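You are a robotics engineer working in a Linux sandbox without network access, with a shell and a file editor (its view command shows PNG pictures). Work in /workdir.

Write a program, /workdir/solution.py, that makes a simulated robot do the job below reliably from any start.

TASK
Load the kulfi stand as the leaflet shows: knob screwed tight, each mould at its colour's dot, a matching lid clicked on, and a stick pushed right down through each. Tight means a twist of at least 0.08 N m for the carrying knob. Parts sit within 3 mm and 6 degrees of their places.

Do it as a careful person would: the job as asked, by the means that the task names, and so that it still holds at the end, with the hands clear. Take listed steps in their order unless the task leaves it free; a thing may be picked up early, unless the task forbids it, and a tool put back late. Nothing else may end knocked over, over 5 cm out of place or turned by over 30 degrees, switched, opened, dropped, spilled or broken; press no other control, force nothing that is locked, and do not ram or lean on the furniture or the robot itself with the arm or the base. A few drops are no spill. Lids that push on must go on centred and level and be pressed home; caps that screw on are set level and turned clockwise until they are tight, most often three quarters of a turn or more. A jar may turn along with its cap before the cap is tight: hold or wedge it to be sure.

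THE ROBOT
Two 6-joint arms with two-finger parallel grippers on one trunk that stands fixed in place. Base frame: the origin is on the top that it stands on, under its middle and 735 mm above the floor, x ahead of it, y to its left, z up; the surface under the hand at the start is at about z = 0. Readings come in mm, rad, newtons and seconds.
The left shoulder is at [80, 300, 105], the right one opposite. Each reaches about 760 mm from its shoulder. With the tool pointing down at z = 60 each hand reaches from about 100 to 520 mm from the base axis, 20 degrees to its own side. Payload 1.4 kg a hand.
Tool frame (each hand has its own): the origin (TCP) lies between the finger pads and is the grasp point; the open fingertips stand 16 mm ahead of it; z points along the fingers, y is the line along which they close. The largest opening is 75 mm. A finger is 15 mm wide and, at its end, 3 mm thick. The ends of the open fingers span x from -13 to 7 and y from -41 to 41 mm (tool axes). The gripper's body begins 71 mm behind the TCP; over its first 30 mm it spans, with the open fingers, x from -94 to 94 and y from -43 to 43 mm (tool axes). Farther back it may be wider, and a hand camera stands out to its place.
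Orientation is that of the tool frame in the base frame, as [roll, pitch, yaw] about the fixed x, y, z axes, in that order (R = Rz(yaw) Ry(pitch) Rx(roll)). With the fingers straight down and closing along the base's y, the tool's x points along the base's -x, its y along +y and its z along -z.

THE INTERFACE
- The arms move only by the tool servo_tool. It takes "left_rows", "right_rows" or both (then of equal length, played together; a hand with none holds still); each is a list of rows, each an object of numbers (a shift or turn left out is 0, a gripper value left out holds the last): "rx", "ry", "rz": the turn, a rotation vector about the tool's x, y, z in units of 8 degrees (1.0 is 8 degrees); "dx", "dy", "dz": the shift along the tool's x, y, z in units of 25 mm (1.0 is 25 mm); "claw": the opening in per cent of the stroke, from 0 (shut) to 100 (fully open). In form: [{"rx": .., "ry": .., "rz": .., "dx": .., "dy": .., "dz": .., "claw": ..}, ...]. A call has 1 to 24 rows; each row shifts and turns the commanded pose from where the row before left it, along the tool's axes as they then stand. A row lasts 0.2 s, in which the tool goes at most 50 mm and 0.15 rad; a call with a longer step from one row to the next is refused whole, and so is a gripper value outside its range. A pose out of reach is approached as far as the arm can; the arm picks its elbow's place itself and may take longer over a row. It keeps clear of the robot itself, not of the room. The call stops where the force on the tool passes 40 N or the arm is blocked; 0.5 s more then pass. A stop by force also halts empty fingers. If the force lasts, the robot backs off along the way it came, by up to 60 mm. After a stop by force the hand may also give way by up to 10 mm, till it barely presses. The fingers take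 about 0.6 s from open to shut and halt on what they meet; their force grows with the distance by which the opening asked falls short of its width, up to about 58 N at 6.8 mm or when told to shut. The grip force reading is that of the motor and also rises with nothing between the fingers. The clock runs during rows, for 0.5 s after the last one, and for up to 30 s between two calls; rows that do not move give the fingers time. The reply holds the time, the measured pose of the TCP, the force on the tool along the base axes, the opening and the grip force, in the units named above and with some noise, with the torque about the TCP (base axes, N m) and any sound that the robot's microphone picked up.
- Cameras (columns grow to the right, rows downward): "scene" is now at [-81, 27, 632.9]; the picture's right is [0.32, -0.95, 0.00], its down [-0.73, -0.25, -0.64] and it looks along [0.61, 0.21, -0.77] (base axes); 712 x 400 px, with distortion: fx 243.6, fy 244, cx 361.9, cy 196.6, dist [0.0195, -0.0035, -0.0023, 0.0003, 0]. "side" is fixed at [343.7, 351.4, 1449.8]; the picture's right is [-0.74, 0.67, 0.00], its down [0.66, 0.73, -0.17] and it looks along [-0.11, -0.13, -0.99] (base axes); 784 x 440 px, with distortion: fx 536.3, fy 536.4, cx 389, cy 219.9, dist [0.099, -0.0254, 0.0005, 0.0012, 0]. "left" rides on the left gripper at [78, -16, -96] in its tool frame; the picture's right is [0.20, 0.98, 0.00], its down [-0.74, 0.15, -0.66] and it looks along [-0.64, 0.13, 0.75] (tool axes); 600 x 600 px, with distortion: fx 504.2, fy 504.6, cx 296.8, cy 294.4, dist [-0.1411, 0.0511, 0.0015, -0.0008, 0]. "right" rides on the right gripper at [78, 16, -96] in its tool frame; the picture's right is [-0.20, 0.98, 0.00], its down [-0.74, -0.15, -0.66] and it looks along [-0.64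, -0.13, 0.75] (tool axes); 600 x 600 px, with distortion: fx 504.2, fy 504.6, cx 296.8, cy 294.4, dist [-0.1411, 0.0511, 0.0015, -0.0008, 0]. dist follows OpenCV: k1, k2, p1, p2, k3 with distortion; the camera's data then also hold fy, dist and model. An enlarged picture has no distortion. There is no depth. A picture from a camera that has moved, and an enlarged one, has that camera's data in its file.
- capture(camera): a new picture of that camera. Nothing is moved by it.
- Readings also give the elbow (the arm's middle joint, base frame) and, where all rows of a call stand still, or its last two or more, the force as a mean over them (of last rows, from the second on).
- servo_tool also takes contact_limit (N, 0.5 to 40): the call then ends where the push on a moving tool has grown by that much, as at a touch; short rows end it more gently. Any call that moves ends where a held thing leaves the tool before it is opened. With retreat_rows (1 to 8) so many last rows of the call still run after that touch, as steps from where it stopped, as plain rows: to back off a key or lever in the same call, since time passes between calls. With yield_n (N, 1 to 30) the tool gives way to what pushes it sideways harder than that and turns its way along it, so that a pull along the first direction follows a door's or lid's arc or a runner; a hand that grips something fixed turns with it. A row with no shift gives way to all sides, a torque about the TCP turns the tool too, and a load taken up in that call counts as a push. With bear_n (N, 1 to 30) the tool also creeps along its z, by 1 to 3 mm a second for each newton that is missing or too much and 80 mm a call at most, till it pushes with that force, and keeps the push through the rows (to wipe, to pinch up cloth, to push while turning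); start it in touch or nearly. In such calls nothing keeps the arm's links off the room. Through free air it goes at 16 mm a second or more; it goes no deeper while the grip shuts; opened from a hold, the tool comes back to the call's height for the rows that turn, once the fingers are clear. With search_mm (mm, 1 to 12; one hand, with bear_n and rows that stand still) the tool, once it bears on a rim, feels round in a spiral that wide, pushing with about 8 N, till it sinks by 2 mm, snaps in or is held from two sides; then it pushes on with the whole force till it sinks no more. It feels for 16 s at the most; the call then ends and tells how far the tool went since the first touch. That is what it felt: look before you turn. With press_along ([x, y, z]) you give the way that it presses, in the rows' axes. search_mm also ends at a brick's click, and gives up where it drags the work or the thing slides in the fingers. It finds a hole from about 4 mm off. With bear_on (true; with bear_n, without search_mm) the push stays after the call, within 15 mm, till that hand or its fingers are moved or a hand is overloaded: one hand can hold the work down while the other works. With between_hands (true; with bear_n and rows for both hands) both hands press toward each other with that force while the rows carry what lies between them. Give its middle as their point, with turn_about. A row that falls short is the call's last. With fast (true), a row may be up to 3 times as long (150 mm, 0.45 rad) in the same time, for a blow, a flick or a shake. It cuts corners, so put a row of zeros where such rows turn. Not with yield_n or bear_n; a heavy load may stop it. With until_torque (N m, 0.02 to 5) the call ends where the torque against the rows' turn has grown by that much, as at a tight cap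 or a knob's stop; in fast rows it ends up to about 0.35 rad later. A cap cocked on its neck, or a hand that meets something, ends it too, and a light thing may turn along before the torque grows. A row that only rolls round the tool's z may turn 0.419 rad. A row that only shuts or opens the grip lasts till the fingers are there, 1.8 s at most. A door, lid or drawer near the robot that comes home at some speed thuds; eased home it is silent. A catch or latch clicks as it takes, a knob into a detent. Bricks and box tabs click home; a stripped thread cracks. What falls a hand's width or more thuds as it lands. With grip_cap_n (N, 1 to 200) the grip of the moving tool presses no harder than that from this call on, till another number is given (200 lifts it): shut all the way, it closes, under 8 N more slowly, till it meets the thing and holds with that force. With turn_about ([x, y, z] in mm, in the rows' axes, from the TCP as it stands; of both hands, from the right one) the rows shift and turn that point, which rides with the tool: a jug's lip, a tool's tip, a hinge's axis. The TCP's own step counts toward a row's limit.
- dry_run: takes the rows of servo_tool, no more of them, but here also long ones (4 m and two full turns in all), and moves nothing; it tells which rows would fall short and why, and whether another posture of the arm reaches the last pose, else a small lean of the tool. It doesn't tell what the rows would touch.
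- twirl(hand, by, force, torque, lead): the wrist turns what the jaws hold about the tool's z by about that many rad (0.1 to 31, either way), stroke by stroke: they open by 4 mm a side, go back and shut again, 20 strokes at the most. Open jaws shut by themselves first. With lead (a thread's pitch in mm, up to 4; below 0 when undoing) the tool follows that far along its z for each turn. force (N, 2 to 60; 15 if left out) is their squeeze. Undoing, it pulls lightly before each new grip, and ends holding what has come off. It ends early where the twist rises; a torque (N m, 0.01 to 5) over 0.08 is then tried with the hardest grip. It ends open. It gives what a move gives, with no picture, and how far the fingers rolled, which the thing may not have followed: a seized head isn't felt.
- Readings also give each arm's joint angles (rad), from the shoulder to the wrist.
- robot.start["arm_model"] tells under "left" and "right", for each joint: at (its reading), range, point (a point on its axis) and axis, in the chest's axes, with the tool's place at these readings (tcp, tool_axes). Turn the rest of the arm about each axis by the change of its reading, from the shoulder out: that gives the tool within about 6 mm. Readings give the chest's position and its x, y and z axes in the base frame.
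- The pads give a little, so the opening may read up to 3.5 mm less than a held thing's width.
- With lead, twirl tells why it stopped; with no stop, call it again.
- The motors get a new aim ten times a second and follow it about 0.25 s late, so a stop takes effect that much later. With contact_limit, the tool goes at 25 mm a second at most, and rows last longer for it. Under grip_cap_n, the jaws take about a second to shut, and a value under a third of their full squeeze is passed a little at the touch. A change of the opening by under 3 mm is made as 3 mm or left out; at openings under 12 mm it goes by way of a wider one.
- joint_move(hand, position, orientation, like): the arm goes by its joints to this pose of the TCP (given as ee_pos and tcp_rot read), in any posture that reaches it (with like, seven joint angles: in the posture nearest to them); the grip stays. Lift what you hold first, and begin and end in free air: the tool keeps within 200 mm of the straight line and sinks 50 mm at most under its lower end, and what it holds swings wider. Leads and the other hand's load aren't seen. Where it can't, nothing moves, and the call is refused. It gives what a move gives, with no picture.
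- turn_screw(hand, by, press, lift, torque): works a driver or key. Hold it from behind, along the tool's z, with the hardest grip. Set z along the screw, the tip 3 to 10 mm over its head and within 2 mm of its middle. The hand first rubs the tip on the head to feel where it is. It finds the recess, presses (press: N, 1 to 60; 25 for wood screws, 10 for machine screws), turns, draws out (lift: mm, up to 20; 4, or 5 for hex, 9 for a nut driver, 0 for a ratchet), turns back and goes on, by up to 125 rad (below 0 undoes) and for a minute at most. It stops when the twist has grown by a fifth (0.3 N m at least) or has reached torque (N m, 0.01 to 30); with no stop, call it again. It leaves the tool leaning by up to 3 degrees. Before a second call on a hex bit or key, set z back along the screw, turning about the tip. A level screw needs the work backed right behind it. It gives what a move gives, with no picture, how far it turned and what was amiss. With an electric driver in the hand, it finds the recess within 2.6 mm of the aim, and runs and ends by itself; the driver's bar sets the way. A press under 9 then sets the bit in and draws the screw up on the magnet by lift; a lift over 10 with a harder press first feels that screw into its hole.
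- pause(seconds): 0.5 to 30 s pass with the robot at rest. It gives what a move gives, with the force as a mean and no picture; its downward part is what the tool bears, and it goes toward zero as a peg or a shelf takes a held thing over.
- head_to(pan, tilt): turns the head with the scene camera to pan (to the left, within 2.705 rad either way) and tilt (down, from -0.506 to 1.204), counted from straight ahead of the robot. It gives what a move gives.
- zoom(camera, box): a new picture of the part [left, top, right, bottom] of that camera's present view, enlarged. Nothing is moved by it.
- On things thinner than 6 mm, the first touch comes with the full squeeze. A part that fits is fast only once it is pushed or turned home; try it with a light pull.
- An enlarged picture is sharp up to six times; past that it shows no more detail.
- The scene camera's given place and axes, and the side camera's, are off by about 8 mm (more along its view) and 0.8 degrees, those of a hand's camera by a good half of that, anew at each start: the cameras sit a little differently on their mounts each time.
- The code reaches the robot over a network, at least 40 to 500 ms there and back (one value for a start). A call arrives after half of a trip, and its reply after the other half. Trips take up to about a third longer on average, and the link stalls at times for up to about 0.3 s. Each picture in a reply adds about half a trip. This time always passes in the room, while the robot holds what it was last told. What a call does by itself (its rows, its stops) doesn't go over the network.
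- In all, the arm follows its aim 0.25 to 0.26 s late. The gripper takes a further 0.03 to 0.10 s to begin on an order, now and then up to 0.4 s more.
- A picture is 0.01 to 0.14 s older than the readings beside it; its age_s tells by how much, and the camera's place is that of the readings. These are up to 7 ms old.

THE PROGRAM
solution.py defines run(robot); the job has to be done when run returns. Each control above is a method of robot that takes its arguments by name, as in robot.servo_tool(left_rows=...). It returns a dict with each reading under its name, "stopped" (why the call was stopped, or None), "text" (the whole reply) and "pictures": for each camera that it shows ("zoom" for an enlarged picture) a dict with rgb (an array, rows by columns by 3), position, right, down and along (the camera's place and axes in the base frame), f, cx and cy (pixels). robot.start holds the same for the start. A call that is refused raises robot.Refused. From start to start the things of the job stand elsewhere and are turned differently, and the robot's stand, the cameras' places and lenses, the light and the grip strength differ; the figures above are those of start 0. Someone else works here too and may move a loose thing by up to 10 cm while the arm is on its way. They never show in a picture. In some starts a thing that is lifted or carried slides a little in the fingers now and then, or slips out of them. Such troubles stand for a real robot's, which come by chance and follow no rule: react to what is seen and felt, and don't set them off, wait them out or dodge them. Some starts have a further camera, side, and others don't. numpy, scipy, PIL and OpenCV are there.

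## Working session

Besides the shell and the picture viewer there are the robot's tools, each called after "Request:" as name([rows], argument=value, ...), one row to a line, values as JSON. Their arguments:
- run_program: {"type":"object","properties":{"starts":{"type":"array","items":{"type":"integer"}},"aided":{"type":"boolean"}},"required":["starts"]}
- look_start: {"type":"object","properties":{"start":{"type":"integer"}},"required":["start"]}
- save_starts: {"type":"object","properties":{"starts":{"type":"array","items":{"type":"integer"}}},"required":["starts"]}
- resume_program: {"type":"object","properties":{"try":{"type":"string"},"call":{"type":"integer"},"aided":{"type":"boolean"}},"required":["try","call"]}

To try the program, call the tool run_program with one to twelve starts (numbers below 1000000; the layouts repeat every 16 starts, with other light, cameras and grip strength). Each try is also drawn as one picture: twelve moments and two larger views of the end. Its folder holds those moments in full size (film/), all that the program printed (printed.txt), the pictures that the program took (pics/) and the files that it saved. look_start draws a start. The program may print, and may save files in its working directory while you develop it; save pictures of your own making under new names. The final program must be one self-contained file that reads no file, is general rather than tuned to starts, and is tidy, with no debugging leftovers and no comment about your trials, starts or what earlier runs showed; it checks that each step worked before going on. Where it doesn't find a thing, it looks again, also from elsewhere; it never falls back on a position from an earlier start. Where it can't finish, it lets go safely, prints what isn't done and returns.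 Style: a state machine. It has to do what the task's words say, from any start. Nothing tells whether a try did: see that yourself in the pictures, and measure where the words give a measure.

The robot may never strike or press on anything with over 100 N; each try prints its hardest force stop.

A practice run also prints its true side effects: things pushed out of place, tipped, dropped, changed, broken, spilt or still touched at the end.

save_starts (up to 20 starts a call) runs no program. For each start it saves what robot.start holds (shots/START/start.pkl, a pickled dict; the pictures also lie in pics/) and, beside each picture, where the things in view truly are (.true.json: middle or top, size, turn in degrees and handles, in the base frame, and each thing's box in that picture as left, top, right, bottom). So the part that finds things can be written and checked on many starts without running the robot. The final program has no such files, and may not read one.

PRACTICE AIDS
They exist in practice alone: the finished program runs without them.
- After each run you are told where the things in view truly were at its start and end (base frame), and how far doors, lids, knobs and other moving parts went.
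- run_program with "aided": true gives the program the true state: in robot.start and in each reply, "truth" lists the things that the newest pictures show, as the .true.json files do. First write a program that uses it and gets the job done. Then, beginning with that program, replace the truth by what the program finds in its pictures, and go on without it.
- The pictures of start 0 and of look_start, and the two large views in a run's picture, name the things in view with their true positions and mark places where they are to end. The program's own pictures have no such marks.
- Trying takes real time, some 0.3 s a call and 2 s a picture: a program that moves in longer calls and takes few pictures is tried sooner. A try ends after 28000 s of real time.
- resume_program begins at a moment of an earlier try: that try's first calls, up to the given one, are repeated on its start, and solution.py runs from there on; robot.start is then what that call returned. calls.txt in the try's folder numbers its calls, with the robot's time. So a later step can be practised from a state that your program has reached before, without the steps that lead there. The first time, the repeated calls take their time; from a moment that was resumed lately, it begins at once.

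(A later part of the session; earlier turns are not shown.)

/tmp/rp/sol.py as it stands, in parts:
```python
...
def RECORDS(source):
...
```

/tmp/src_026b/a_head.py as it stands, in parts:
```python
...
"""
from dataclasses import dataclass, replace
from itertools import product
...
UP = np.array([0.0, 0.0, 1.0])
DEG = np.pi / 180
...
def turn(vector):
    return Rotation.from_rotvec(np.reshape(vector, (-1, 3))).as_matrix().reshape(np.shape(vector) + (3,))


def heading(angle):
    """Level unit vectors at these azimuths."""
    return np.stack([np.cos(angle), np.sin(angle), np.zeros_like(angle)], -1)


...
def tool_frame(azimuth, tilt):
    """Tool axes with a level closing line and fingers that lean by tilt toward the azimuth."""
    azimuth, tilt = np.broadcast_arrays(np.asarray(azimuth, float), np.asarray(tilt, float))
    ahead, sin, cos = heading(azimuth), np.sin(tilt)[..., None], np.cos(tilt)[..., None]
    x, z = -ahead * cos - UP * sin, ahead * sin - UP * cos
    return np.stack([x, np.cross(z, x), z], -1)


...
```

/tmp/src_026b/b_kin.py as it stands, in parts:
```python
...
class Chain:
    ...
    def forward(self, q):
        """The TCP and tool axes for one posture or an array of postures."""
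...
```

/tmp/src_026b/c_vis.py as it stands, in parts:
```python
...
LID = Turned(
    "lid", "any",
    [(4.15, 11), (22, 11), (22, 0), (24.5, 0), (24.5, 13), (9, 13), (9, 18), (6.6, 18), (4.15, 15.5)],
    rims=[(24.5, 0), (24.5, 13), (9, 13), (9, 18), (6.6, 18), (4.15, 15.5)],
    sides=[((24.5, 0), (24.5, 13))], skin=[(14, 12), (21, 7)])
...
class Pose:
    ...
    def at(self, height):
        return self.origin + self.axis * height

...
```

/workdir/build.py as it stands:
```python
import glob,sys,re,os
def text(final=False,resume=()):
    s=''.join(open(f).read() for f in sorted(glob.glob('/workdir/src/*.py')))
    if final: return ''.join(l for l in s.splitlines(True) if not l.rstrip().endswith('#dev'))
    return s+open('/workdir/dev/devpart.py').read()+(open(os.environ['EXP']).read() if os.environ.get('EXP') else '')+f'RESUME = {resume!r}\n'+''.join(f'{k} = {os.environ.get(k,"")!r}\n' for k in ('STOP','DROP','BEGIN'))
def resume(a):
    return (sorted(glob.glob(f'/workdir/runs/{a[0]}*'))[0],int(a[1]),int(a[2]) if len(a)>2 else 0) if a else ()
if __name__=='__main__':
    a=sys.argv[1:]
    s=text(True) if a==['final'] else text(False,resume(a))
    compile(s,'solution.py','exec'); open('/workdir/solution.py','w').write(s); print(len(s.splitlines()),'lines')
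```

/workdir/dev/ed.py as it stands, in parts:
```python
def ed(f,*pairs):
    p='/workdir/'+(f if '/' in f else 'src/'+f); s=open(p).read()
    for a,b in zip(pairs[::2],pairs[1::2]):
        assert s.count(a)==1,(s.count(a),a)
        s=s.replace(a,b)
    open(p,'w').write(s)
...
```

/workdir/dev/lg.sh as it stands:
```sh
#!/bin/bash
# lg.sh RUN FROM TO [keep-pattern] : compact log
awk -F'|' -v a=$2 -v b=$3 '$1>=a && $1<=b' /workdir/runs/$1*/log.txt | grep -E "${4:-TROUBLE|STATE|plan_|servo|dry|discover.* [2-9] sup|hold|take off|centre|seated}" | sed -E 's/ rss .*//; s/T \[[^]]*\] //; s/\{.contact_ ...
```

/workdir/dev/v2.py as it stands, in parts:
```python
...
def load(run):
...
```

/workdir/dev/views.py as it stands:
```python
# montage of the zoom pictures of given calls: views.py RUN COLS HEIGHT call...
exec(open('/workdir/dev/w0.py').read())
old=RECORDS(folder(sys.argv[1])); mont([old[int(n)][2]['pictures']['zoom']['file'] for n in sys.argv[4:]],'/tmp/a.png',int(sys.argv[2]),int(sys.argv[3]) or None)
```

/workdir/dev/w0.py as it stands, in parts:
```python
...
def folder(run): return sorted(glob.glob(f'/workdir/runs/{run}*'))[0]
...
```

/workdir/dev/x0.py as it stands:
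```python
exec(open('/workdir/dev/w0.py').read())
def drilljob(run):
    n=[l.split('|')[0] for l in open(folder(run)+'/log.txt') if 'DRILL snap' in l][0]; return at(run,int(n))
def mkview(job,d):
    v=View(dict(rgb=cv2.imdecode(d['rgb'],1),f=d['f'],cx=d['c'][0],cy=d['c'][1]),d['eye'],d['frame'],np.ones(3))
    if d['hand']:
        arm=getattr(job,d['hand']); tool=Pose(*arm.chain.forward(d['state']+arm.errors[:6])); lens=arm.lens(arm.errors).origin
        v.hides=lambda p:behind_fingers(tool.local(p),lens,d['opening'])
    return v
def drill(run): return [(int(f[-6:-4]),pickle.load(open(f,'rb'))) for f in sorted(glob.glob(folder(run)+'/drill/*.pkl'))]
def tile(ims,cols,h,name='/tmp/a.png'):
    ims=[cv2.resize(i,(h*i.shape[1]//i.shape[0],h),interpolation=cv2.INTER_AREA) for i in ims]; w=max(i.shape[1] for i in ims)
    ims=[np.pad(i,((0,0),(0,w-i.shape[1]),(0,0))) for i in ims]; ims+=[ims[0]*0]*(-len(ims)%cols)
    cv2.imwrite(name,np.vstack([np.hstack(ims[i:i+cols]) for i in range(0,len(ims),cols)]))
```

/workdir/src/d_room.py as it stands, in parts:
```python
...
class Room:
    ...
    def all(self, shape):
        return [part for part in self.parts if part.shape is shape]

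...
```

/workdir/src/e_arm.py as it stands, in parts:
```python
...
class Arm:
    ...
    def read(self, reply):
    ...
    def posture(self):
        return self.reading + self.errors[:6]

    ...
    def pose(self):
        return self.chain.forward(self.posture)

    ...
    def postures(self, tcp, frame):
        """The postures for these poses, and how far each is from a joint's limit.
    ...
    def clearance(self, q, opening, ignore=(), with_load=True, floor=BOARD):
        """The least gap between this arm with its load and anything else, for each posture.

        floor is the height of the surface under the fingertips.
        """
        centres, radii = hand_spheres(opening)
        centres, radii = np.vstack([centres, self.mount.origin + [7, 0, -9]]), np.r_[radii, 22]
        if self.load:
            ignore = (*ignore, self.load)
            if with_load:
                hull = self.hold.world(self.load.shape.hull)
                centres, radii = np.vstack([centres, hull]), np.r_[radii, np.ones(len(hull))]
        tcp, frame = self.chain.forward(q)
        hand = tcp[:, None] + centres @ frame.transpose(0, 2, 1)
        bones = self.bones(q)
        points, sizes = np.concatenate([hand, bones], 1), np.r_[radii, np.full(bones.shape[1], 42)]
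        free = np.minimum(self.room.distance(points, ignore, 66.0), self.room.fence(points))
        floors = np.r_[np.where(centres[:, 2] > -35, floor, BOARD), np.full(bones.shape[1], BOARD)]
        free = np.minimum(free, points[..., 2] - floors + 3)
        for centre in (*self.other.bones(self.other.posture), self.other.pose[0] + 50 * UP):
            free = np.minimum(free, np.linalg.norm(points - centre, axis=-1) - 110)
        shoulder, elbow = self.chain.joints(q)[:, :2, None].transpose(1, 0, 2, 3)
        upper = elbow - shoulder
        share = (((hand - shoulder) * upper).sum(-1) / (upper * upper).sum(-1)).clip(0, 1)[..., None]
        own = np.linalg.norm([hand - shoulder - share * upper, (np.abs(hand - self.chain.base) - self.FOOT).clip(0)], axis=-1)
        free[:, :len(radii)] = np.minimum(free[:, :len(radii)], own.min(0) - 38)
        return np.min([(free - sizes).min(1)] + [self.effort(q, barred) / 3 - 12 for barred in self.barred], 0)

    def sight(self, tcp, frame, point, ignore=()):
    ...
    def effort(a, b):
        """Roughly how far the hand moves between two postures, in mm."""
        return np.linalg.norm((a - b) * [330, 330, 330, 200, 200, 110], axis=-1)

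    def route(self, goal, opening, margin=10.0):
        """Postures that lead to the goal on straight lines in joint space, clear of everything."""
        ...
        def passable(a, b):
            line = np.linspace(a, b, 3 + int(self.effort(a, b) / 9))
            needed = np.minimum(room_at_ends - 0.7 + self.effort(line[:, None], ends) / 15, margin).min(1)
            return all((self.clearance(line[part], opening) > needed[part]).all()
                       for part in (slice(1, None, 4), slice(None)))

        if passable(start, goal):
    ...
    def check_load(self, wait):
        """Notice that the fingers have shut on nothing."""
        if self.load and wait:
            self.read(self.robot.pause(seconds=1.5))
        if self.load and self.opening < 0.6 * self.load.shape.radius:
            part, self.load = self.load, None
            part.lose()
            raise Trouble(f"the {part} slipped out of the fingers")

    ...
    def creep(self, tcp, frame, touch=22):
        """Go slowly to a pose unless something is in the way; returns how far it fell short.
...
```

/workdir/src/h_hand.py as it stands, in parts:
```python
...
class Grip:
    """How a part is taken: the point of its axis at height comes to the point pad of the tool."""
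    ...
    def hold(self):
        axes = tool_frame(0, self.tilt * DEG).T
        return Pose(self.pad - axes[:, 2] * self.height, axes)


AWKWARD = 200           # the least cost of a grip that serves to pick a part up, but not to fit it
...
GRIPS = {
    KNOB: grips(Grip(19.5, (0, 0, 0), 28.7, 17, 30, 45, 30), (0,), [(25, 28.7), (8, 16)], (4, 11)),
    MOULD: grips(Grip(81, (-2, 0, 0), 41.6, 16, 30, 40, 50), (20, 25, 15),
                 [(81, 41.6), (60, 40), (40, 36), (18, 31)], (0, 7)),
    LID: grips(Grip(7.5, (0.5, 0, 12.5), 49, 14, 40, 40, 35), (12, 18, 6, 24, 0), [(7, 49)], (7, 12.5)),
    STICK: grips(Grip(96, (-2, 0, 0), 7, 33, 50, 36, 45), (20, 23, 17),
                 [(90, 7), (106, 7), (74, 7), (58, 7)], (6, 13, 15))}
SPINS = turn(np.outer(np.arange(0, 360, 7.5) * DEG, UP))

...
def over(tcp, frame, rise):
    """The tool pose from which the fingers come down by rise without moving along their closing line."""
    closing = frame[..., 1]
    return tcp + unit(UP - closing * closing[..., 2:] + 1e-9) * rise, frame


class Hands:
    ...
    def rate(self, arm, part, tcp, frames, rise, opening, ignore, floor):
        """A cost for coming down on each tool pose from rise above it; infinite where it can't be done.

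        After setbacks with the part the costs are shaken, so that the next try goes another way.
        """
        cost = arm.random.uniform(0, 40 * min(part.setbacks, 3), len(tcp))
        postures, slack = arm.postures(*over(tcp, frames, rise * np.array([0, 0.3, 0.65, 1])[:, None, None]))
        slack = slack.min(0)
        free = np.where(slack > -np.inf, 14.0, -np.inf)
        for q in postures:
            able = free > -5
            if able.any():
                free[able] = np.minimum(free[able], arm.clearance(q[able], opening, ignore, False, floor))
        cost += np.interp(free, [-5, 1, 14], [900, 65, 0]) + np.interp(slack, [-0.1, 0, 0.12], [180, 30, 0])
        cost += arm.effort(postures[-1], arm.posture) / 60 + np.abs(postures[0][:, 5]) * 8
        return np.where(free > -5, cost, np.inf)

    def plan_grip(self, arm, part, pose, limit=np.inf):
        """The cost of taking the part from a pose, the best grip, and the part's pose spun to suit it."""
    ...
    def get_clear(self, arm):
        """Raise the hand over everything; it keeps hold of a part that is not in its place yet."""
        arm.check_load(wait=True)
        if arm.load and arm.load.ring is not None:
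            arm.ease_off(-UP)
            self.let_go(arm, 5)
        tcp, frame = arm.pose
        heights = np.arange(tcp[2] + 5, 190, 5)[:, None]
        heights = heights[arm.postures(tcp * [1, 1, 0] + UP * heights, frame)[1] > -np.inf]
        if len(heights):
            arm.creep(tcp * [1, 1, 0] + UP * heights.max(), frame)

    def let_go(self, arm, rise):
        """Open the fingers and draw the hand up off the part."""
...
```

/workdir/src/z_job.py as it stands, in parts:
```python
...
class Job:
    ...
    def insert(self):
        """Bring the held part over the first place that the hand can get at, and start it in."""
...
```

```bash
cd /workdir && dev/lg.sh 028_start56 900 926 "" 230 | head -50; python3 - <<'E'
import sys; sys.path[:0]=['/workdir','/workdir/dev']
exec(open('/workdir/dev/x0.py').read())
R=RECORDS(folder('028_start56'))
for n in (855,924): print(n,R[n][2]['text'][:900])
print([(n,R[n][1].get('camera')) for n in range(535,565) if R[n][0]=='zoom'])
print([(n,R[n][1].get('camera')) for n in range(900,924) if R[n][0]=='zoom'])
E
```

```text
900|1374 STATE choose
900|1374 STATE fetch
901|1379 servo r 17 [231.2, -412.6, 203.8] F [3.1, 1.2, 0.3] o 74.7 0.0 
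901|1379 plan_grip pink lid cost 946.06 (7, 7, -25, 8)
902|1384 servo l 12 [178.6, 369.6, 84.7] F [-0.2, 2.6, 0.4] o 56.6 0.1 
903|1385 servo l 5 [148.7, 359.8, 63.6] F [-1.9, 2.2, -0.6] o 56.6 0.0 left hand out of reach, approached as far as the arm can: row 4 (row 4: the arm would meet the robot's body; short by 11.0 mm and 0.07 rad)
903|1385 TROUBLE the left arm comes too near the robot itself
903|1385 STATE recover
904|1388 servo l 14 c22 [148.9, 360.7, 124.7] F [0.5, -0.8, -1.6] o 56.6 0.0 
905|1392 servo l 13 [222.1, 415.4, 204.8] F [-2.5, -3.2, -5.7] o 56.6 0.2 
906|1392 STATE check
907|1395 servo r 11 [233.4, -139.6, 211.7] F [2.2, -1.4, 0.8] o 74.7 0.1 
909|1397 servo r 7 [237.3, -167.0, 212.5] F [0.8, 1.5, 3.0] o 74.7 0.0 
911|1400 servo r 7 [262.2, -185.8, 213.6] F [2.1, 3.1, 3.4] o 74.7 0.0 
912|1400 STATE choose
912|1400 STATE fetch
913|1406 servo r 17 [231.1, -412.7, 202.9] F [0.9, 1.1, 0.2] o 74.7 0.0 
913|1406 plan_grip pink lid cost 914.5 (7, 12.5, -42, 8)
914|1410 servo l 13 [192.4, 351.7, 82.0] F [-1.3, 1.1, 1.8] o 56.6 0.1 
915|1412 servo l 4 [135.0, 354.0, 62.3] F [0.5, -1.6, 1.3] o 56.6 0.0 
917|1412 dry_r l 3 None F None T None o None None every row is in reach
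918|1413 servo l 3 [136.0, 353.6, 50.0] F [-1.3, -1.7, 1.2] o 56.6 0.0 
919|1415 servo l 7 c22 [134.7, 354.2, 43.5] F [1.9, -1.4, -0.8] o 56.6 0.0 stopped in row 7 (left hand): the force on the tool changed by as much stopped in row 7 (left hand): the force on the tool changed by as much as was asked;
920|1417 servo l 6 c22 [132.3, 353.6, 48.2] F [0.4, -0.4, 0.8] o 56.6 0.1 stopped in row 6 (left hand): the force on the tool changed by as much stopped in row 6 (left hand): the force on the tool changed by as much as was asked; 
921|1419 servo l 7 c22 [131.8, 353.8, 50.1] F [-0.1, -1.2, 1.1] o 56.6 0.1 stopped in row 7 (left hand): the force on the tool changed by as much stopped in row 7 (left hand): the force on the tool changed by as much as was asked;
922|1422 servo l 7 c22 [131.6, 354.0, 50.3] F [0.8, -1.4, 1.2] o 56.6 0.1 stopped in row 7 (left hand): the force on the tool changed by as much stopped in row 7 (left hand): the force on the tool changed by as much as was asked; 
923|1422 take off [-24.09 2.79 16.85]
923|1422 TROUBLE the hand was stopped short of the pink lid
923|1422 STATE recover
924|1424 servo l 11 c22 [133.5, 353.8, 71.7] F [0.9, 0.6, -1.2] o 56.6 0.1 left hand out of reach, approached as far as the arm can: row 8 (row 8: the arm would meet the robot's body; short by 5.0 mm and 0.0 rad)
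924|1424 TROUBLE the left arm comes too near the robot itself
924|1424 STATE recover
925|1425 servo l 7 c22 [133.6, 353.7, 71.7] F [-0.4, 0.3, -1.0] o 56.6 0.0 left hand out of reach, approached as far as the arm can: row 2 (row 2: the arm would meet the robot's body; short by 4.0 mm and 0.0 rad)
925|1425 TROUBLE the left arm comes too near the robot itself
925|1425 STATE recover
926|1426 servo l 7 c22 [133.6, 353.7, 71.7] F [-0.3, -0.2, -1.5] o 56.6 0.1 left hand out of reach, approached as far as the arm can: row 2 (row 2: the arm would meet the robot's body; short by 5.0 mm and 0.0 rad)
926|1426 TROUBLE the left arm comes too near the robot itself
926|1426 STATE recover
855 time: 1282.3
left_ee_pos: [137.6, 352.1, 66.3]
left_tcp_rot: [-3.061, -0.602, 2.505]
left_ft_force: [-1.6, 0.1, 1.7]
left_wrist_torque: [0.02, 0.09, 0.09]
left_opening: 56.6
left_grasp_force: 0.0
left_joint angles: [0.075, -0.026, 0.0, 2.372, 1.361, 1.805, -0.469]
left_elbow: [73.1, 298.9, 369.0]
left hand out of reach, approached as far as the arm can: row 8 (row 8: the arm would meet the robot's body; short by 3.0 mm and 0.035 rad)
right_ee_pos: [232.3, -412.5, 204.6]
right_tcp_rot: [3.098, 0.318, 2.486]
right_ft_force: [0.4, -0.9, 0.0]
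right_wrist_torque: [0.01, -0.03, 0.03]
right_opening: 61.0
right_grasp_force: 0.0
right_joint angles: [-0.611, -0.321, 0.0, 1.763, 1.381, 1.541, 0.044]
right_elbow: [8.0, -264.0, 356.1]
left joints allow a turn about the tool's z of: [0.0, -0.175]
chest position: [-0.1, -0.0, 104.9]
chest axes: [[1.0, 0.0, 0.0], [0.0, 1.0, 0.0], [0.0, 0.0, 1.0]]
head p
924 time: 1424.2
left_ee_pos: [133.5, 353.8, 71.7]
left_tcp_rot: [-3.019, -0.805, 2.421]
left_ft_force: [0.9, 0.6, -1.2]
left_wrist_torque: [0.03, -0.06, 0.01]
left_opening: 56.6
left_grasp_force: 0.1
left_joint angles: [0.147, 0.141, 0.0, 2.351, 1.421, 1.861, -0.403]
left_elbow: [116.0, 292.0, 366.1]
left hand out of reach, approached as far as the arm can: row 8 (row 8: the arm would meet the robot's body; short by 5.0 mm and 0.0 rad)
right_ee_pos: [231.2, -412.7, 202.8]
right_tcp_rot: [3.093, 0.314, 2.485]
right_ft_force: [-0.7, 0.2, 0.4]
right_wrist_torque: [-0.02, -0.02, -0.01]
right_opening: 74.7
right_grasp_force: 0.1
right_joint angles: [-0.621, -0.323, 0.0, 1.772, 1.377, 1.532, 0.035]
right_elbow: [8.0, -263.1, 355.0]
left joints allow a turn about the tool's z of: [0.0, 0.0]
chest position: [-0.1, -0.0, 104.9]
chest axes: [[1.0, 0.0, 0.0], [0.0, 1.0, 0.0], [0.0, 0.0, 1.0]]
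head pan
[(535, 'scene'), (537, 'right'), (539, 'right'), (541, 'right'), (543, 'scene'), (544, 'scene'), (545, 'scene'), (546, 'scene'), (548, 'left'), (552, 'left'), (554, 'left'), (557, 'left'), (561, 'left'), (563, 'left')]
[(900, 'right'), (906, 'scene'), (908, 'right'), (910, 'right'), (912, 'right'), (916, 'left'), (923, 'left')]
```

```bash
cd /workdir && python3 dev/views.py 028_start56 3 440 546 548 554 563 916 923
```

```text
(no output)
```

View /tmp/a.png

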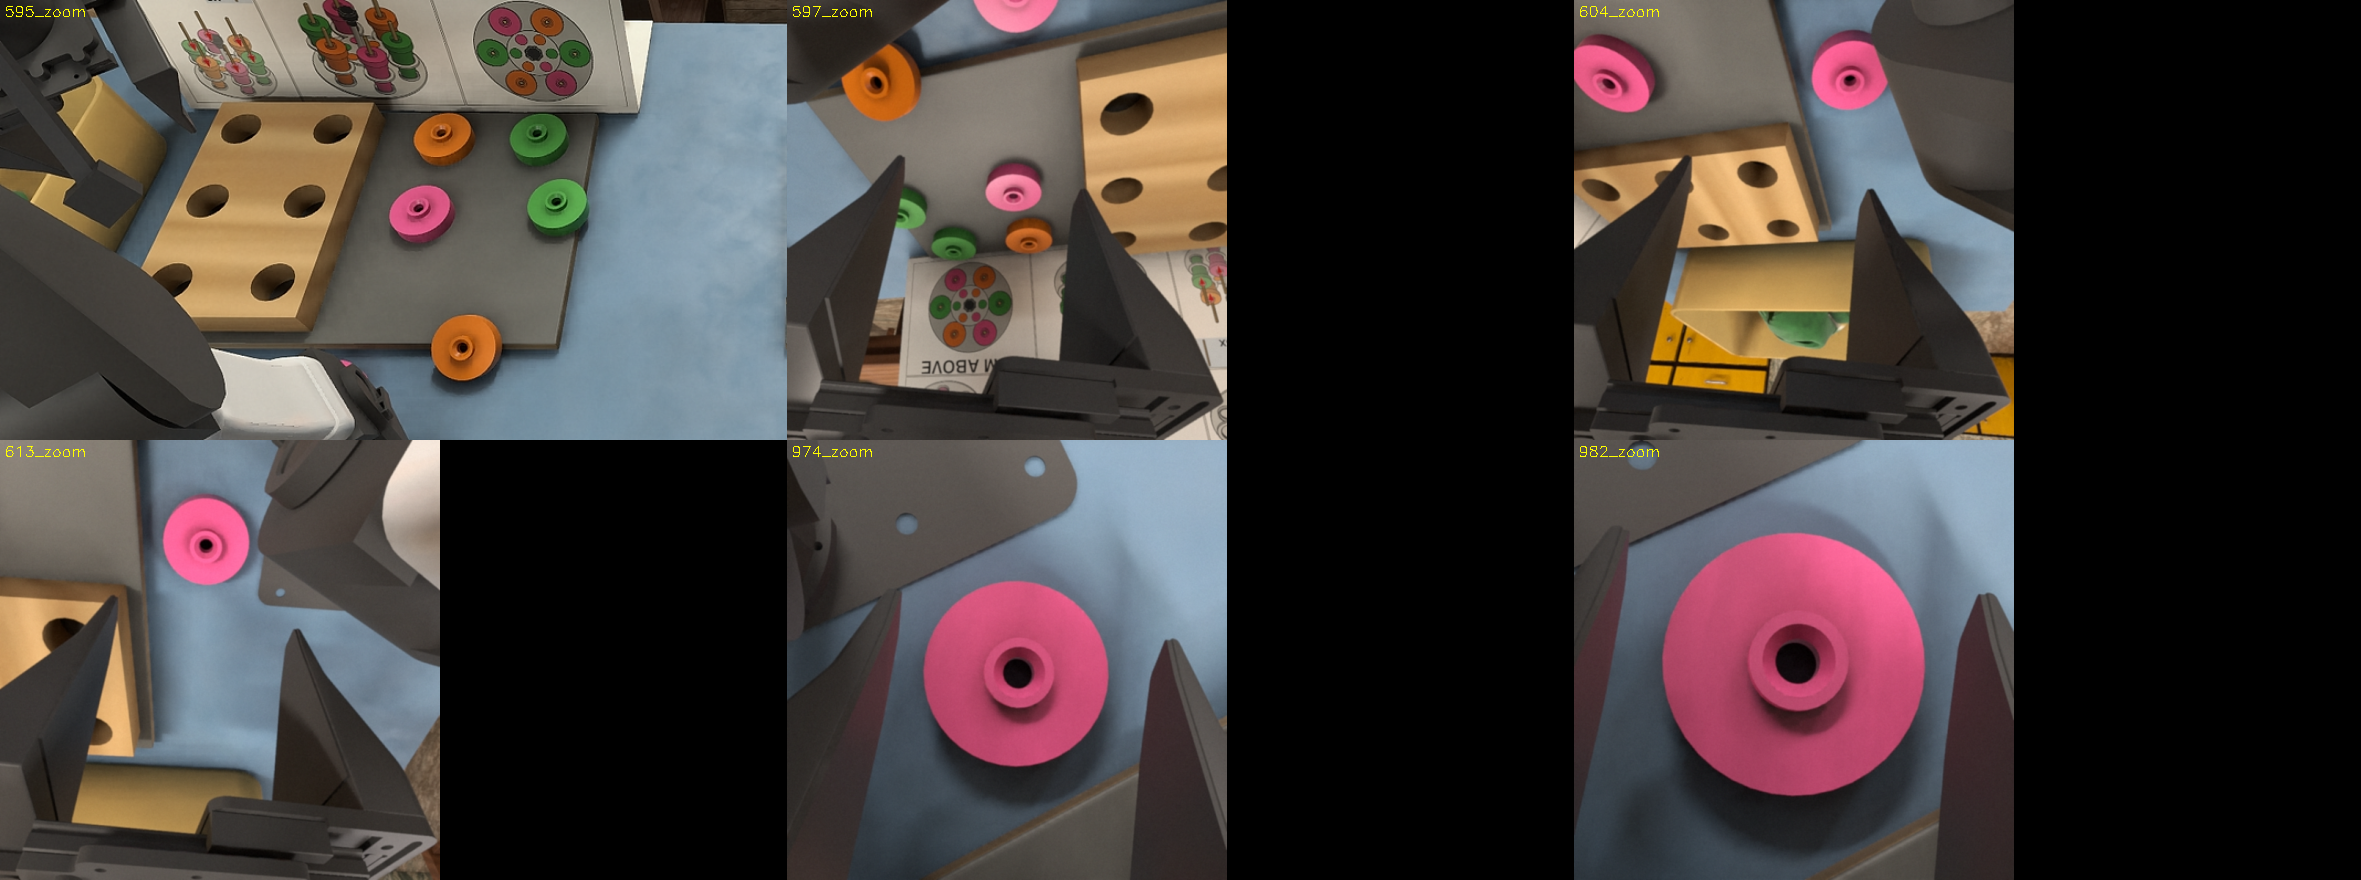

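```bash
cd /workdir && cat > /tmp/t2.py <<'E'
exec(open('/workdir/dev/x0.py').read())
run='028_start56'
job=at(run,912); room=job.room; arm=job.left; arm.barred=[]
R=RECORDS(folder(run)); job.right.read(R[913][2]); arm.read(R[913][2])
lid=job.part or [p for p in room.all(LID) if p.ring is None][0]
lid=[p for p in room.all(LID) if p.ring is None][0]
print(lid.pose.origin, arm.chain.base, [(b.low,b.high) for b in room.holders])
def best(place,height,depth,width,play,px=0,verbose=False):
    out=[]
    for tilt in range(-60,61,6):
        g=Grip(height,(px,0,depth),width,play,40,40,35,tilt)
        frames=SPINS@g.hold.frame.T
        tcp=place+UP*height-frames@g.pad
        q,slack=arm.postures(tcp,frames)
        ok=slack>-np.inf
        if ok.any():
            c=arm.clearance(q[ok],width+play,[lid],False,0.0)
            q2,s2=arm.postures(*over(tcp,frames,25))
            c2=np.where(s2[ok]>-np.inf,arm.clearance(q2[ok],width+play,[lid],False,0.0),-99)
            i=np.minimum(c,c2).argmax(); out.append((round(min(c[i],c2[i]),1),round(c[i],1),tilt,np.flatnonzero(ok)[i]*7.5,round(slack[ok][i],2)))
    return sorted(out,reverse=True)[:2]
for place in ([*lid.pose.origin[:2],0],[131,330,0],[140,300,0],[131,270,0],[120,390,0],[140,358,0]):
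    place=np.array(place,float); print(place)
    for name,a in dict(rim=(7,12.5,49,8),boss=(15.5,14,18,8),rimx=(7,12.5,49,8,8),rimx2=(7,12.5,49,8,-8)).items():
        print('  ',name,best(place,*a))
E
python3 /tmp/t2.py
```

```text
[133.87 357.52   5.31] [ 58.9  300.07   0.47] [(array([179.15, 382.02,   0.  ]), array([402.87, 529.55,  42.  ])), (array([ 189.81, -366.  ,    0.  ]), array([ 395.95, -261.85,   42.  ]))]
[133.87 357.52   0.  ]
   rim [(1.4, 4.0, -36, 315.0, 0.43), (-0.9, -0.9, -30, 322.5, 0.44)]
   boss [(7.4, 8.7, -18, 330.0, 0.41), (7.1, 10.4, -24, 322.5, 0.4)]
   rimx [(0.3, 0.3, -24, 322.5, 0.47), (0.3, 0.3, -30, 315.0, 0.46)]
   rimx2 [(0.5, 0.5, -36, 322.5, 0.4), (0.4, 0.6, -42, 315.0, 0.39)]
[131. 330.   0.]
   rim [(-5.6, -5.6, -24, 52.5, 0.41), (-7.4, -7.4, -18, 60.0, 0.44)]
   boss [(2.3, 4.4, -12, 67.5, 0.4), (1.8, 1.8, -18, 67.5, 0.39)]
   rimx [(-4.9, -4.9, -18, 60.0, 0.45), (-6.4, -6.4, -12, 60.0, 0.47)]
   rimx2 [(-7.1, -7.1, -24, 52.5, 0.4), (-7.9, -7.9, -18, 52.5, 0.42)]
[140. 300.   0.]
   rim [(4.3, 4.3, -18, 45.0, 0.44), (4.1, 4.1, -12, 45.0, 0.45)]
   boss [(8.4, 8.4, -18, 45.0, 0.39), (4.8, 6.7, -12, 45.0, 0.4)]
   rimx [(3.8, 3.8, -12, 45.0, 0.47), (2.9, 2.9, -6, 45.0, 0.42)]
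   rimx2 [(2.8, 5.3, -18, 45.0, 0.42), (1.9, 4.2, -24, 52.5, 0.41)]
[131. 270.   0.]
   rim [(4.8, 4.8, -18, 22.5, 0.44), (4.7, 4.7, -24, 30.0, 0.42)]
   boss [(9.2, 12.9, -24, 30.0, 0.37), (9.0, 9.0, -36, 22.5, 0.32)]
   rimx [(3.3, 3.3, -12, 22.5, 0.46), (2.6, 2.6, -18, 30.0, 0.46)]
   rimx2 [(4.6, 4.6, -36, 22.5, 0.35), (4.1, 4.1, -30, 22.5, 0.38)]
[120. 390.   0.]
   rim [(2.9, 2.9, 0, 7.5, 0.43), (2.8, 2.8, -6, 0.0, 0.46)]
   boss [(11.1, 11.1, -6, 0.0, 0.46), (9.8, 9.8, 0, 0.0, 0.46)]
   rimx [(6.4, 6.4, 0, 0.0, 0.44), (3.2, 3.2, 6, 7.5, 0.41)]
   rimx2 [(2.9, 2.9, -12, 0.0, 0.48), (2.3, 2.3, -6, 7.5, 0.46)]
[140. 358.   0.]
   rim [(4.0, 4.0, -36, 315.0, 0.43), (1.4, 1.4, -30, 315.0, 0.45)]
   boss [(12.1, 12.9, -30, 315.0, 0.4), (10.5, 12.9, -36, 307.5, 0.39)]
   rimx [(1.4, 1.4, -24, 315.0, 0.48), (0.3, 0.3, -30, 315.0, 0.47)]
   rimx2 [(1.0, 1.8, -36, 315.0, 0.41), (0.9, 0.9, -42, 315.0, 0.39)]
```

```bash
cd /workdir && python3 - <<'E'
import sys; sys.path.insert(0,'dev')
from ed import ed, between
ed('src/e_arm.py','''        return np.min([(free - sizes).min(1)] + [self.effort(q, barred) / 3 - 12 for barred in self.barred], 0)
''','''        return (free - sizes).min(1)

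    def leeway(self, q):
        """How far each posture is from those at which the robot would not go on."""
        return np.min([np.full(len(q), np.inf)] + [self.effort(q, barred) for barred in self.barred], 0)
''','''            needed = np.minimum(room_at_ends - 0.7 + self.effort(line[:, None], ends) / 15, margin).min(1)
            return all((self.clearance(line[part], opening) > needed[part]).all()
                       for part in (slice(1, None, 4), slice(None)))
''','''            from_ends = self.effort(line[:, None], ends)
            needed = np.minimum(room_at_ends - 0.7 + from_ends / 15, margin).min(1)
            if (self.leeway(line) < np.minimum(from_ends.min(1) - 60, 60)).any():
                return False
            return all((self.clearance(line[part], opening) > needed[part]).all()
                       for part in (slice(1, None, 4), slice(None)))
''','self.opening < 0.6 * self.load.shape.radius','self.opening < 0.3 * self.grip.width')
ed('src/h_hand.py','''        free = np.where(slack > -np.inf, 14.0, -np.inf)
        for q in postures:
''','''        free = np.where(slack > -np.inf, 14.0, -np.inf)
        for q in postures:
            free = np.minimum(free, arm.leeway(q) / 3 - 12)
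''','''        if len(heights):
            arm.creep(tcp * [1, 1, 0] + UP * heights.max(), frame)
''','''        if len(heights):
            with suppress(Trouble):
                arm.creep(tcp * [1, 1, 0] + UP * heights.max(), frame)
''','"""Raise the hand over everything; it keeps hold of a part that is not in its place yet."""','"""Raise the hand as far as it will go; it keeps hold of a part that is not in its place yet."""',
'''SPINS = turn(''','''# Where there is no room round a lid, it is picked up by its boss.
GRIPS[LID] += [Grip(15.5, (0, 0, 14), 18, 9, 30, 30, 30, tilt, AWKWARD + 20) for tilt in (0, 15, -15, 25, -25)]
SPINS = turn(''')
ed('src/a_head.py','from dataclasses import','from contextlib import suppress\nfrom dataclasses import')
E
cat > /tmp/t3.py <<'E'
exec(open('/workdir/dev/x0.py').read())
import time
run='028_start56'
job=at(run,852); room=job.room; arm=job.left; print(len(arm.barred))
R=RECORDS(folder(run)); job.right.read(R[853][2]); arm.read(R[853][2])
lid=[p for p in room.all(LID) if p.ring is None][0]
t=time.time(); print(job.hands.plan_grip(arm,lid,lid.pose)[:2], time.time()-t)
job=at(run,926); arm=job.left
print(arm.pose[0], arm.clearance(arm.posture[None],arm.opening))
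side=1; place = arm.chain.base + heading(side * 35 * DEG) * 210 + UP * 205
way=arm.route(arm.postures(place, tool_frame(side * 35 * DEG, 20 * DEG))[0],arm.opening)
q=np.vstack([np.linspace(a,b,8) for a,b in zip([arm.posture]+way,way)])
print(np.c_[arm.chain.forward(q)[0],arm.clearance(q,arm.opening)])
E
python3 /tmp/t3.py; grep "STATE" runs/028_start56/log.txt | awk -F'|' '$1>=840 && $1<=856' | cut -c1-60
```

```text
1
(259.6921250998059, Grip(height=15.5, pad=(0, 0, 14), width=18, play=9, force=30, hover=30, lift=30, tilt=-25, cost=220)) 0.5305097103118896
[140.67 353.12  70.73] [2.24]
[[140.67 353.12  70.73   2.24]
 [150.25 352.5   73.21   3.64]
 [160.08 353.11  77.43   5.74]
 [169.86 354.99  83.42   8.52]
 [179.29 358.1   91.17  11.93]
 [188.05 362.36 100.66  15.91]
 [195.87 367.63 111.84  20.4 ]
 [202.48 373.74 124.64  24.  ]
 [202.48 373.74 124.64  24.  ]
 [208.87 378.85 133.43  24.  ]
 [214.68 384.68 143.19  24.  ]
 [219.76 391.13 153.89  24.  ]
 [224.02 398.09 165.51  24.  ]
 [227.35 405.4  178.01  24.  ]
 [229.67 412.94 191.35  24.  ]
 [230.92 420.52 205.47  24.  ]]
847|1266 STATE choose rss 354 peak 436 cpu 137
847|1266 STATE click rss 354 peak 436 cpu 137
851|1273 STATE verify rss 354 peak 436 cpu 137
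852|1273 STATE choose rss 354 peak 436 cpu 138
852|1273 STATE fetch rss 354 peak 436 cpu 138
855|1282 STATE recover rss 354 peak 436 cpu 139
856|1283 STATE recover rss 354 peak 436 cpu 139
```

```bash
cd /workdir && STOP="click" python3 build.py 028_start56 852
```

```text
2447 lines
```

Request:
resume_program(try="028_start56", call=852, aided=true)

```text
start 56: the program ran to its end; ended at 1361 s after 61 calls; force stops 0; side effects: ks lid3 is still touched; picture: runs/029_start56/film.png
truly, at the start (base frame, mm): pista kulfi mould middle [284.0, 495.0, 57.0], turned -90.0 degrees; bamboo stick middle [208.0, -285.0, 70.0], turned -90.0 degrees; mango kulfi mould middle [209.0, 414.0, 57.0], turned -90.0 degrees; bamboo stick middle [278.0, -285.0, 70.0], turned -90.0 degrees; rose kulfi mould middle [359.0, 496.0, 57.0], turned -90.0 degrees; bamboo stick middle [348.0, -285.0, 70.0], turned -90.0 degrees; pista kulfi mould middle [359.0, 416.0, 57.0], turned -90.0 degrees; bamboo stick middle [228.0, -335.0, 70.0], turned -90.0 degrees; mango kulfi mould middle [209.0, 494.0, 57.0], turned -90.0 degrees; bamboo stick middle [298.0, -335.0, 70.0], turned -90.0 degrees; rose kulfi mould middle [284.0, 415.0, 57.0], turned -90.0 degrees; bamboo stick middle [368.0, -335.0, 70.0], turned -90.0 degrees; carrying knob middle [373.0, -20.0, 29.0], turned -90.0 degrees; mould lid middle [293.0, 211.0, 21.0], turned 173.0 degrees; mould lid middle [364.0, 326.0, 21.0], turned -90.0 degrees; mould lid middle [163.0, 338.0, 19.0], turned -71.0 degrees
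truly, at the end (base frame, mm): pista kulfi mould middle [277.0, -204.0, 63.0], turned 168.0 degrees; bamboo stick middle [208.0, -284.0, 70.0], turned -90.0 degrees; mango kulfi mould middle [335.0, -173.0, 63.0], turned 44.0 degrees; bamboo stick middle [278.0, -285.0, 70.0], turned -90.0 degrees; rose kulfi mould middle [222.0, -168.0, 63.0], turned 111.0 degrees; bamboo stick middle [348.0, -285.0, 70.0], turned -90.0 degrees; pista kulfi mould middle [282.0, -73.0, 63.0], turned 112.0 degrees; bamboo stick middle [224.0, -332.0, 69.0], turned -90.0 degrees; mango kulfi mould middle [223.0, -103.0, 63.0], turned 70.0 degrees; bamboo stick middle [298.0, -335.0, 70.0], turned -90.0 degrees; rose kulfi mould middle [338.0, -108.0, 63.0], turned 103.0 degrees; bamboo stick middle [368.0, -335.0, 70.0], turned -90.0 degrees; carrying knob middle [280.0, -138.0, 147.0], turned -54.0 degrees; mould lid middle [282.0, -73.0, 107.0], turned 111.0 degrees; mould lid middle [223.0, -103.0, 107.0], turned 103.0 degrees; mould lid middle [222.0, -168.0, 109.0], turned -17.0 degrees
fetch: the left arm comes too near the robot itself
```

```bash
cd /workdir; dev/lg.sh 029_start56 852 920 "" 200 | grep -v settle | head -70
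```

```text
852|0 STATE choose
852|0 STATE fetch
853|1277 servo r 17 [232.7, -412.8, 204.5] F [1.3, 1.1, 0.1] o 61.0 0.0 
853|1277 plan_grip pink lid cost 278.47 (15.5, 14, 0, 9)
854|1280 servo l 8 [136.7, 354.0, 71.5] F [1.4, 0.5, 1.1] o 26.6 0.0 left hand out of reach, approached as far as the arm can: row 8 (row 8: the arm would meet the robot's body; short by 11.0 mm and 0
854|1280 TROUBLE the left arm comes too near the robot itself
854|1280 STATE recover
855|1284 servo l 17 c22 [137.8, 356.9, 148.3] F [-1.7, -0.4, -3.6] o 26.6 0.1 
856|1286 servo l 8 [221.2, 415.7, 204.2] F [-1.9, -1.5, -2.5] o 26.6 0.1 
857|1286 STATE check
858|1289 servo r 11 [230.5, -138.7, 212.5] F [-1.3, -5.6, -7.0] o 74.7 0.1 
860|1292 servo r 7 [237.0, -167.6, 212.0] F [-1.6, 1.4, 1.9] o 74.7 0.0 
862|1294 servo r 7 [260.6, -186.2, 214.2] F [-5.2, 1.1, -6.4] o 74.7 0.1 
863|1294 STATE choose
863|1294 STATE fetch
864|1300 servo r 17 [233.5, -412.2, 202.2] F [-0.3, 1.6, -0.9] o 74.7 0.2 
864|1300 plan_grip pink lid cost 264.87 (15.5, 14, -15, 9)
865|1304 servo l 12 [133.8, 354.9, 62.2] F [-0.2, 0.5, 1.5] o 26.6 0.1 
867|1304 dry_r l 1 None F None T None o None None left hand would fall short: row 1 (row 1: the arm would meet the robot's body; short by 25.0 mm and 0.0 rad; no clear posture reaches the last pose fr
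867|1304 plan_grip pink lid cost 285.71 (15.5, 14, -25, 9)
868|1306 servo l 3 [135.0, 354.0, 59.3] F [-6.0, 2.8, -1.7] o 26.6 0.1 
870|1306 dry_r l 1 None F None T None o None None every row is in reach
871|1307 servo l 1 [135.1, 353.6, 53.8] F [-4.2, 0.1, 0.4] o 26.6 0.0 
872|1308 servo l 6 c22 [133.8, 354.4, 33.6] F [-3.4, 1.1, 1.7] o 26.6 0.9 
873|1308 take off [-3.29 0.41 1.34]
874|1309 servo l 1 [133.8, 354.2, 33.3] F [0.3, 2.7, 6.2] o 26.6 0.0 
875|1310 servo l 1 [133.6, 354.5, 33.2] F [2.8, 0.1, 4.4] o 26.6 0.1 
876|1311 servo l 1 [134.9, 354.2, 32.3] F [5.6, 1.4, 7.4] o 26.6 0.0 
877|1312 servo l 1 {'grip_cap_n': 30} [133.0, 354.7, 33.1] F [0.6, -1.0, 6.2] o 17.0 27.3 
878|1314 servo l 7 c22 [143.3, 352.9, 49.3] F [-0.5, 0.8, -1.7] o 17.0 27.8 
879|1314 hold [-3.12 -0.07 15.47] [ 25.13 -0.33 -51.49]
879|1314 plan_rest 0 32.35
880|1320 servo l 6 [206.6, 310.0, 99.5] F [-1.6, 1.3, -2.8] o 17.0 28.1 
881|1323 servo l 13 [230.1, 114.9, 120.4] F [2.6, 0.5, -0.5] o 17.0 27.3 
882|1325 servo l 7 [153.1, 77.4, 52.2] F [3.9, 1.3, 1.8] o 17.0 27.0 
883|1325 hold [-4.21 0.48 15.63] [ 25.24 -0.5 -51.44]
884|1326 servo l 3 [154.0, 77.5, 38.1] F [-1.1, 0.2, 2.0] o 17.0 27.6 
885|1327 servo l 3 c22 [153.3, 76.1, 33.7] F [5.9, 0.0, 4.1] o 17.0 27.2 
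886|1328 servo l 1 [153.8, 76.5, 33.7] F [0.7, -0.1, 1.8] o 30.0 0.0 
887|1330 servo l 7 c22 [153.3, 76.9, 59.0] F [-0.7, 0.3, -1.7] o 30.0 0.0 
889|1334 servo l 15 [224.8, 415.3, 203.3] F [0.1, -1.9, 1.0] o 30.0 0.1 
889|1334 plan_grip pink lid cost 52.98 (7.5, 12.5, 12, 14)
890|1338 servo r 15 [285.4, -42.7, 153.0] F [-1.6, -2.3, -2.3] o 62.9 0.1 
891|1340 servo r 7 [158.9, 62.8, 60.1] F [1.5, -2.5, -1.0] o 62.9 0.0 
893|1340 dry_r r 1 None F None T None o None None every row is in reach
894|1342 servo r 3 [152.7, 67.1, 52.1] F [-0.1, -4.0, 0.3] o 62.9 0.2 
895|1344 servo r 7 c22 [153.1, 67.6, 23.5] F [1.2, 0.5, 2.3] o 62.9 0.0 
896|1344 take off [ 1.15 -0.97 0.36]
897|1344 servo r 1 [153.2, 64.8, 21.2] F [-3.7, -8.8, -1.7] o 62.9 0.1 
898|1345 servo r 1 [153.1, 67.2, 23.0] F [-1.7, -5.6, -2.0] o 62.9 0.0 
899|1347 servo r 1 {'grip_cap_n': 40} [153.2, 66.6, 23.1] F [-0.3, 0.3, 0.6] o 47.7 33.4 
900|1349 servo r 8 c22 [153.5, 65.3, 53.2] F [0.0, 1.0, -1.3] o 47.7 32.9 
901|1349 hold [ 0.31 0.38 12.87] [-11.76 -0.04 -56.08]
901|1349 STATE insert
902|1353 servo r 12 [222.5, -111.4, 176.0] F [3.2, 3.6, 3.5] o 47.7 33.2 
903|1354 servo r 4 [220.3, -173.7, 160.3] F [1.2, 2.2, 2.1] o 47.7 32.9 
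904|1354 hold [ 0.59 0.3 12.69] [-11.68 0. -56.09]
906|1356 servo r 5 [220.4, -173.0, 130.6] F [1.1, 1.2, 2.1] o 47.7 32.9 
907|1356 hold [ 0.45 -0.05 12.64] [-11.8 0.09 -56.07]
907|1356 centre 0 [-0.87 -1.96 14.22] 0.7
908|1358 servo r 1 [219.9, -172.5, 128.4] F [0.5, -0.2, 0.8] o 47.7 33.2 
909|1358 hold [ 0.43 -0.03 12.67] [-11.77 -0.04 -56.07]
909|1358 centre 0 [-0.75 -1.53 12.17] 0.67
910|1359 servo r 1 [219.7, -171.3, 128.6] F [4.4, 3.4, 4.1] o 47.7 33.6 
911|1359 hold [ 0.46 -0.04 12.66] [-11.88 0.1 -56.05]
911|1359 centre 0 [-0.38 -0.31 12.2 ] 0.09
912|1361 servo r 4 c22 [219.6, -170.4, 118.6] F [1.1, -0.5, 1.1] o 47.7 33.2 
913|1361 hold [ 0.55 -0.05 12.53] [-11.88 0.15 -56.05]
913|1361 centre 1 [-0.18 0.32 2.4 ] 0.17
913|1361 STATE choose
```

```bash
cd /workdir && python3 build.py
```

```text
2447 lines
```

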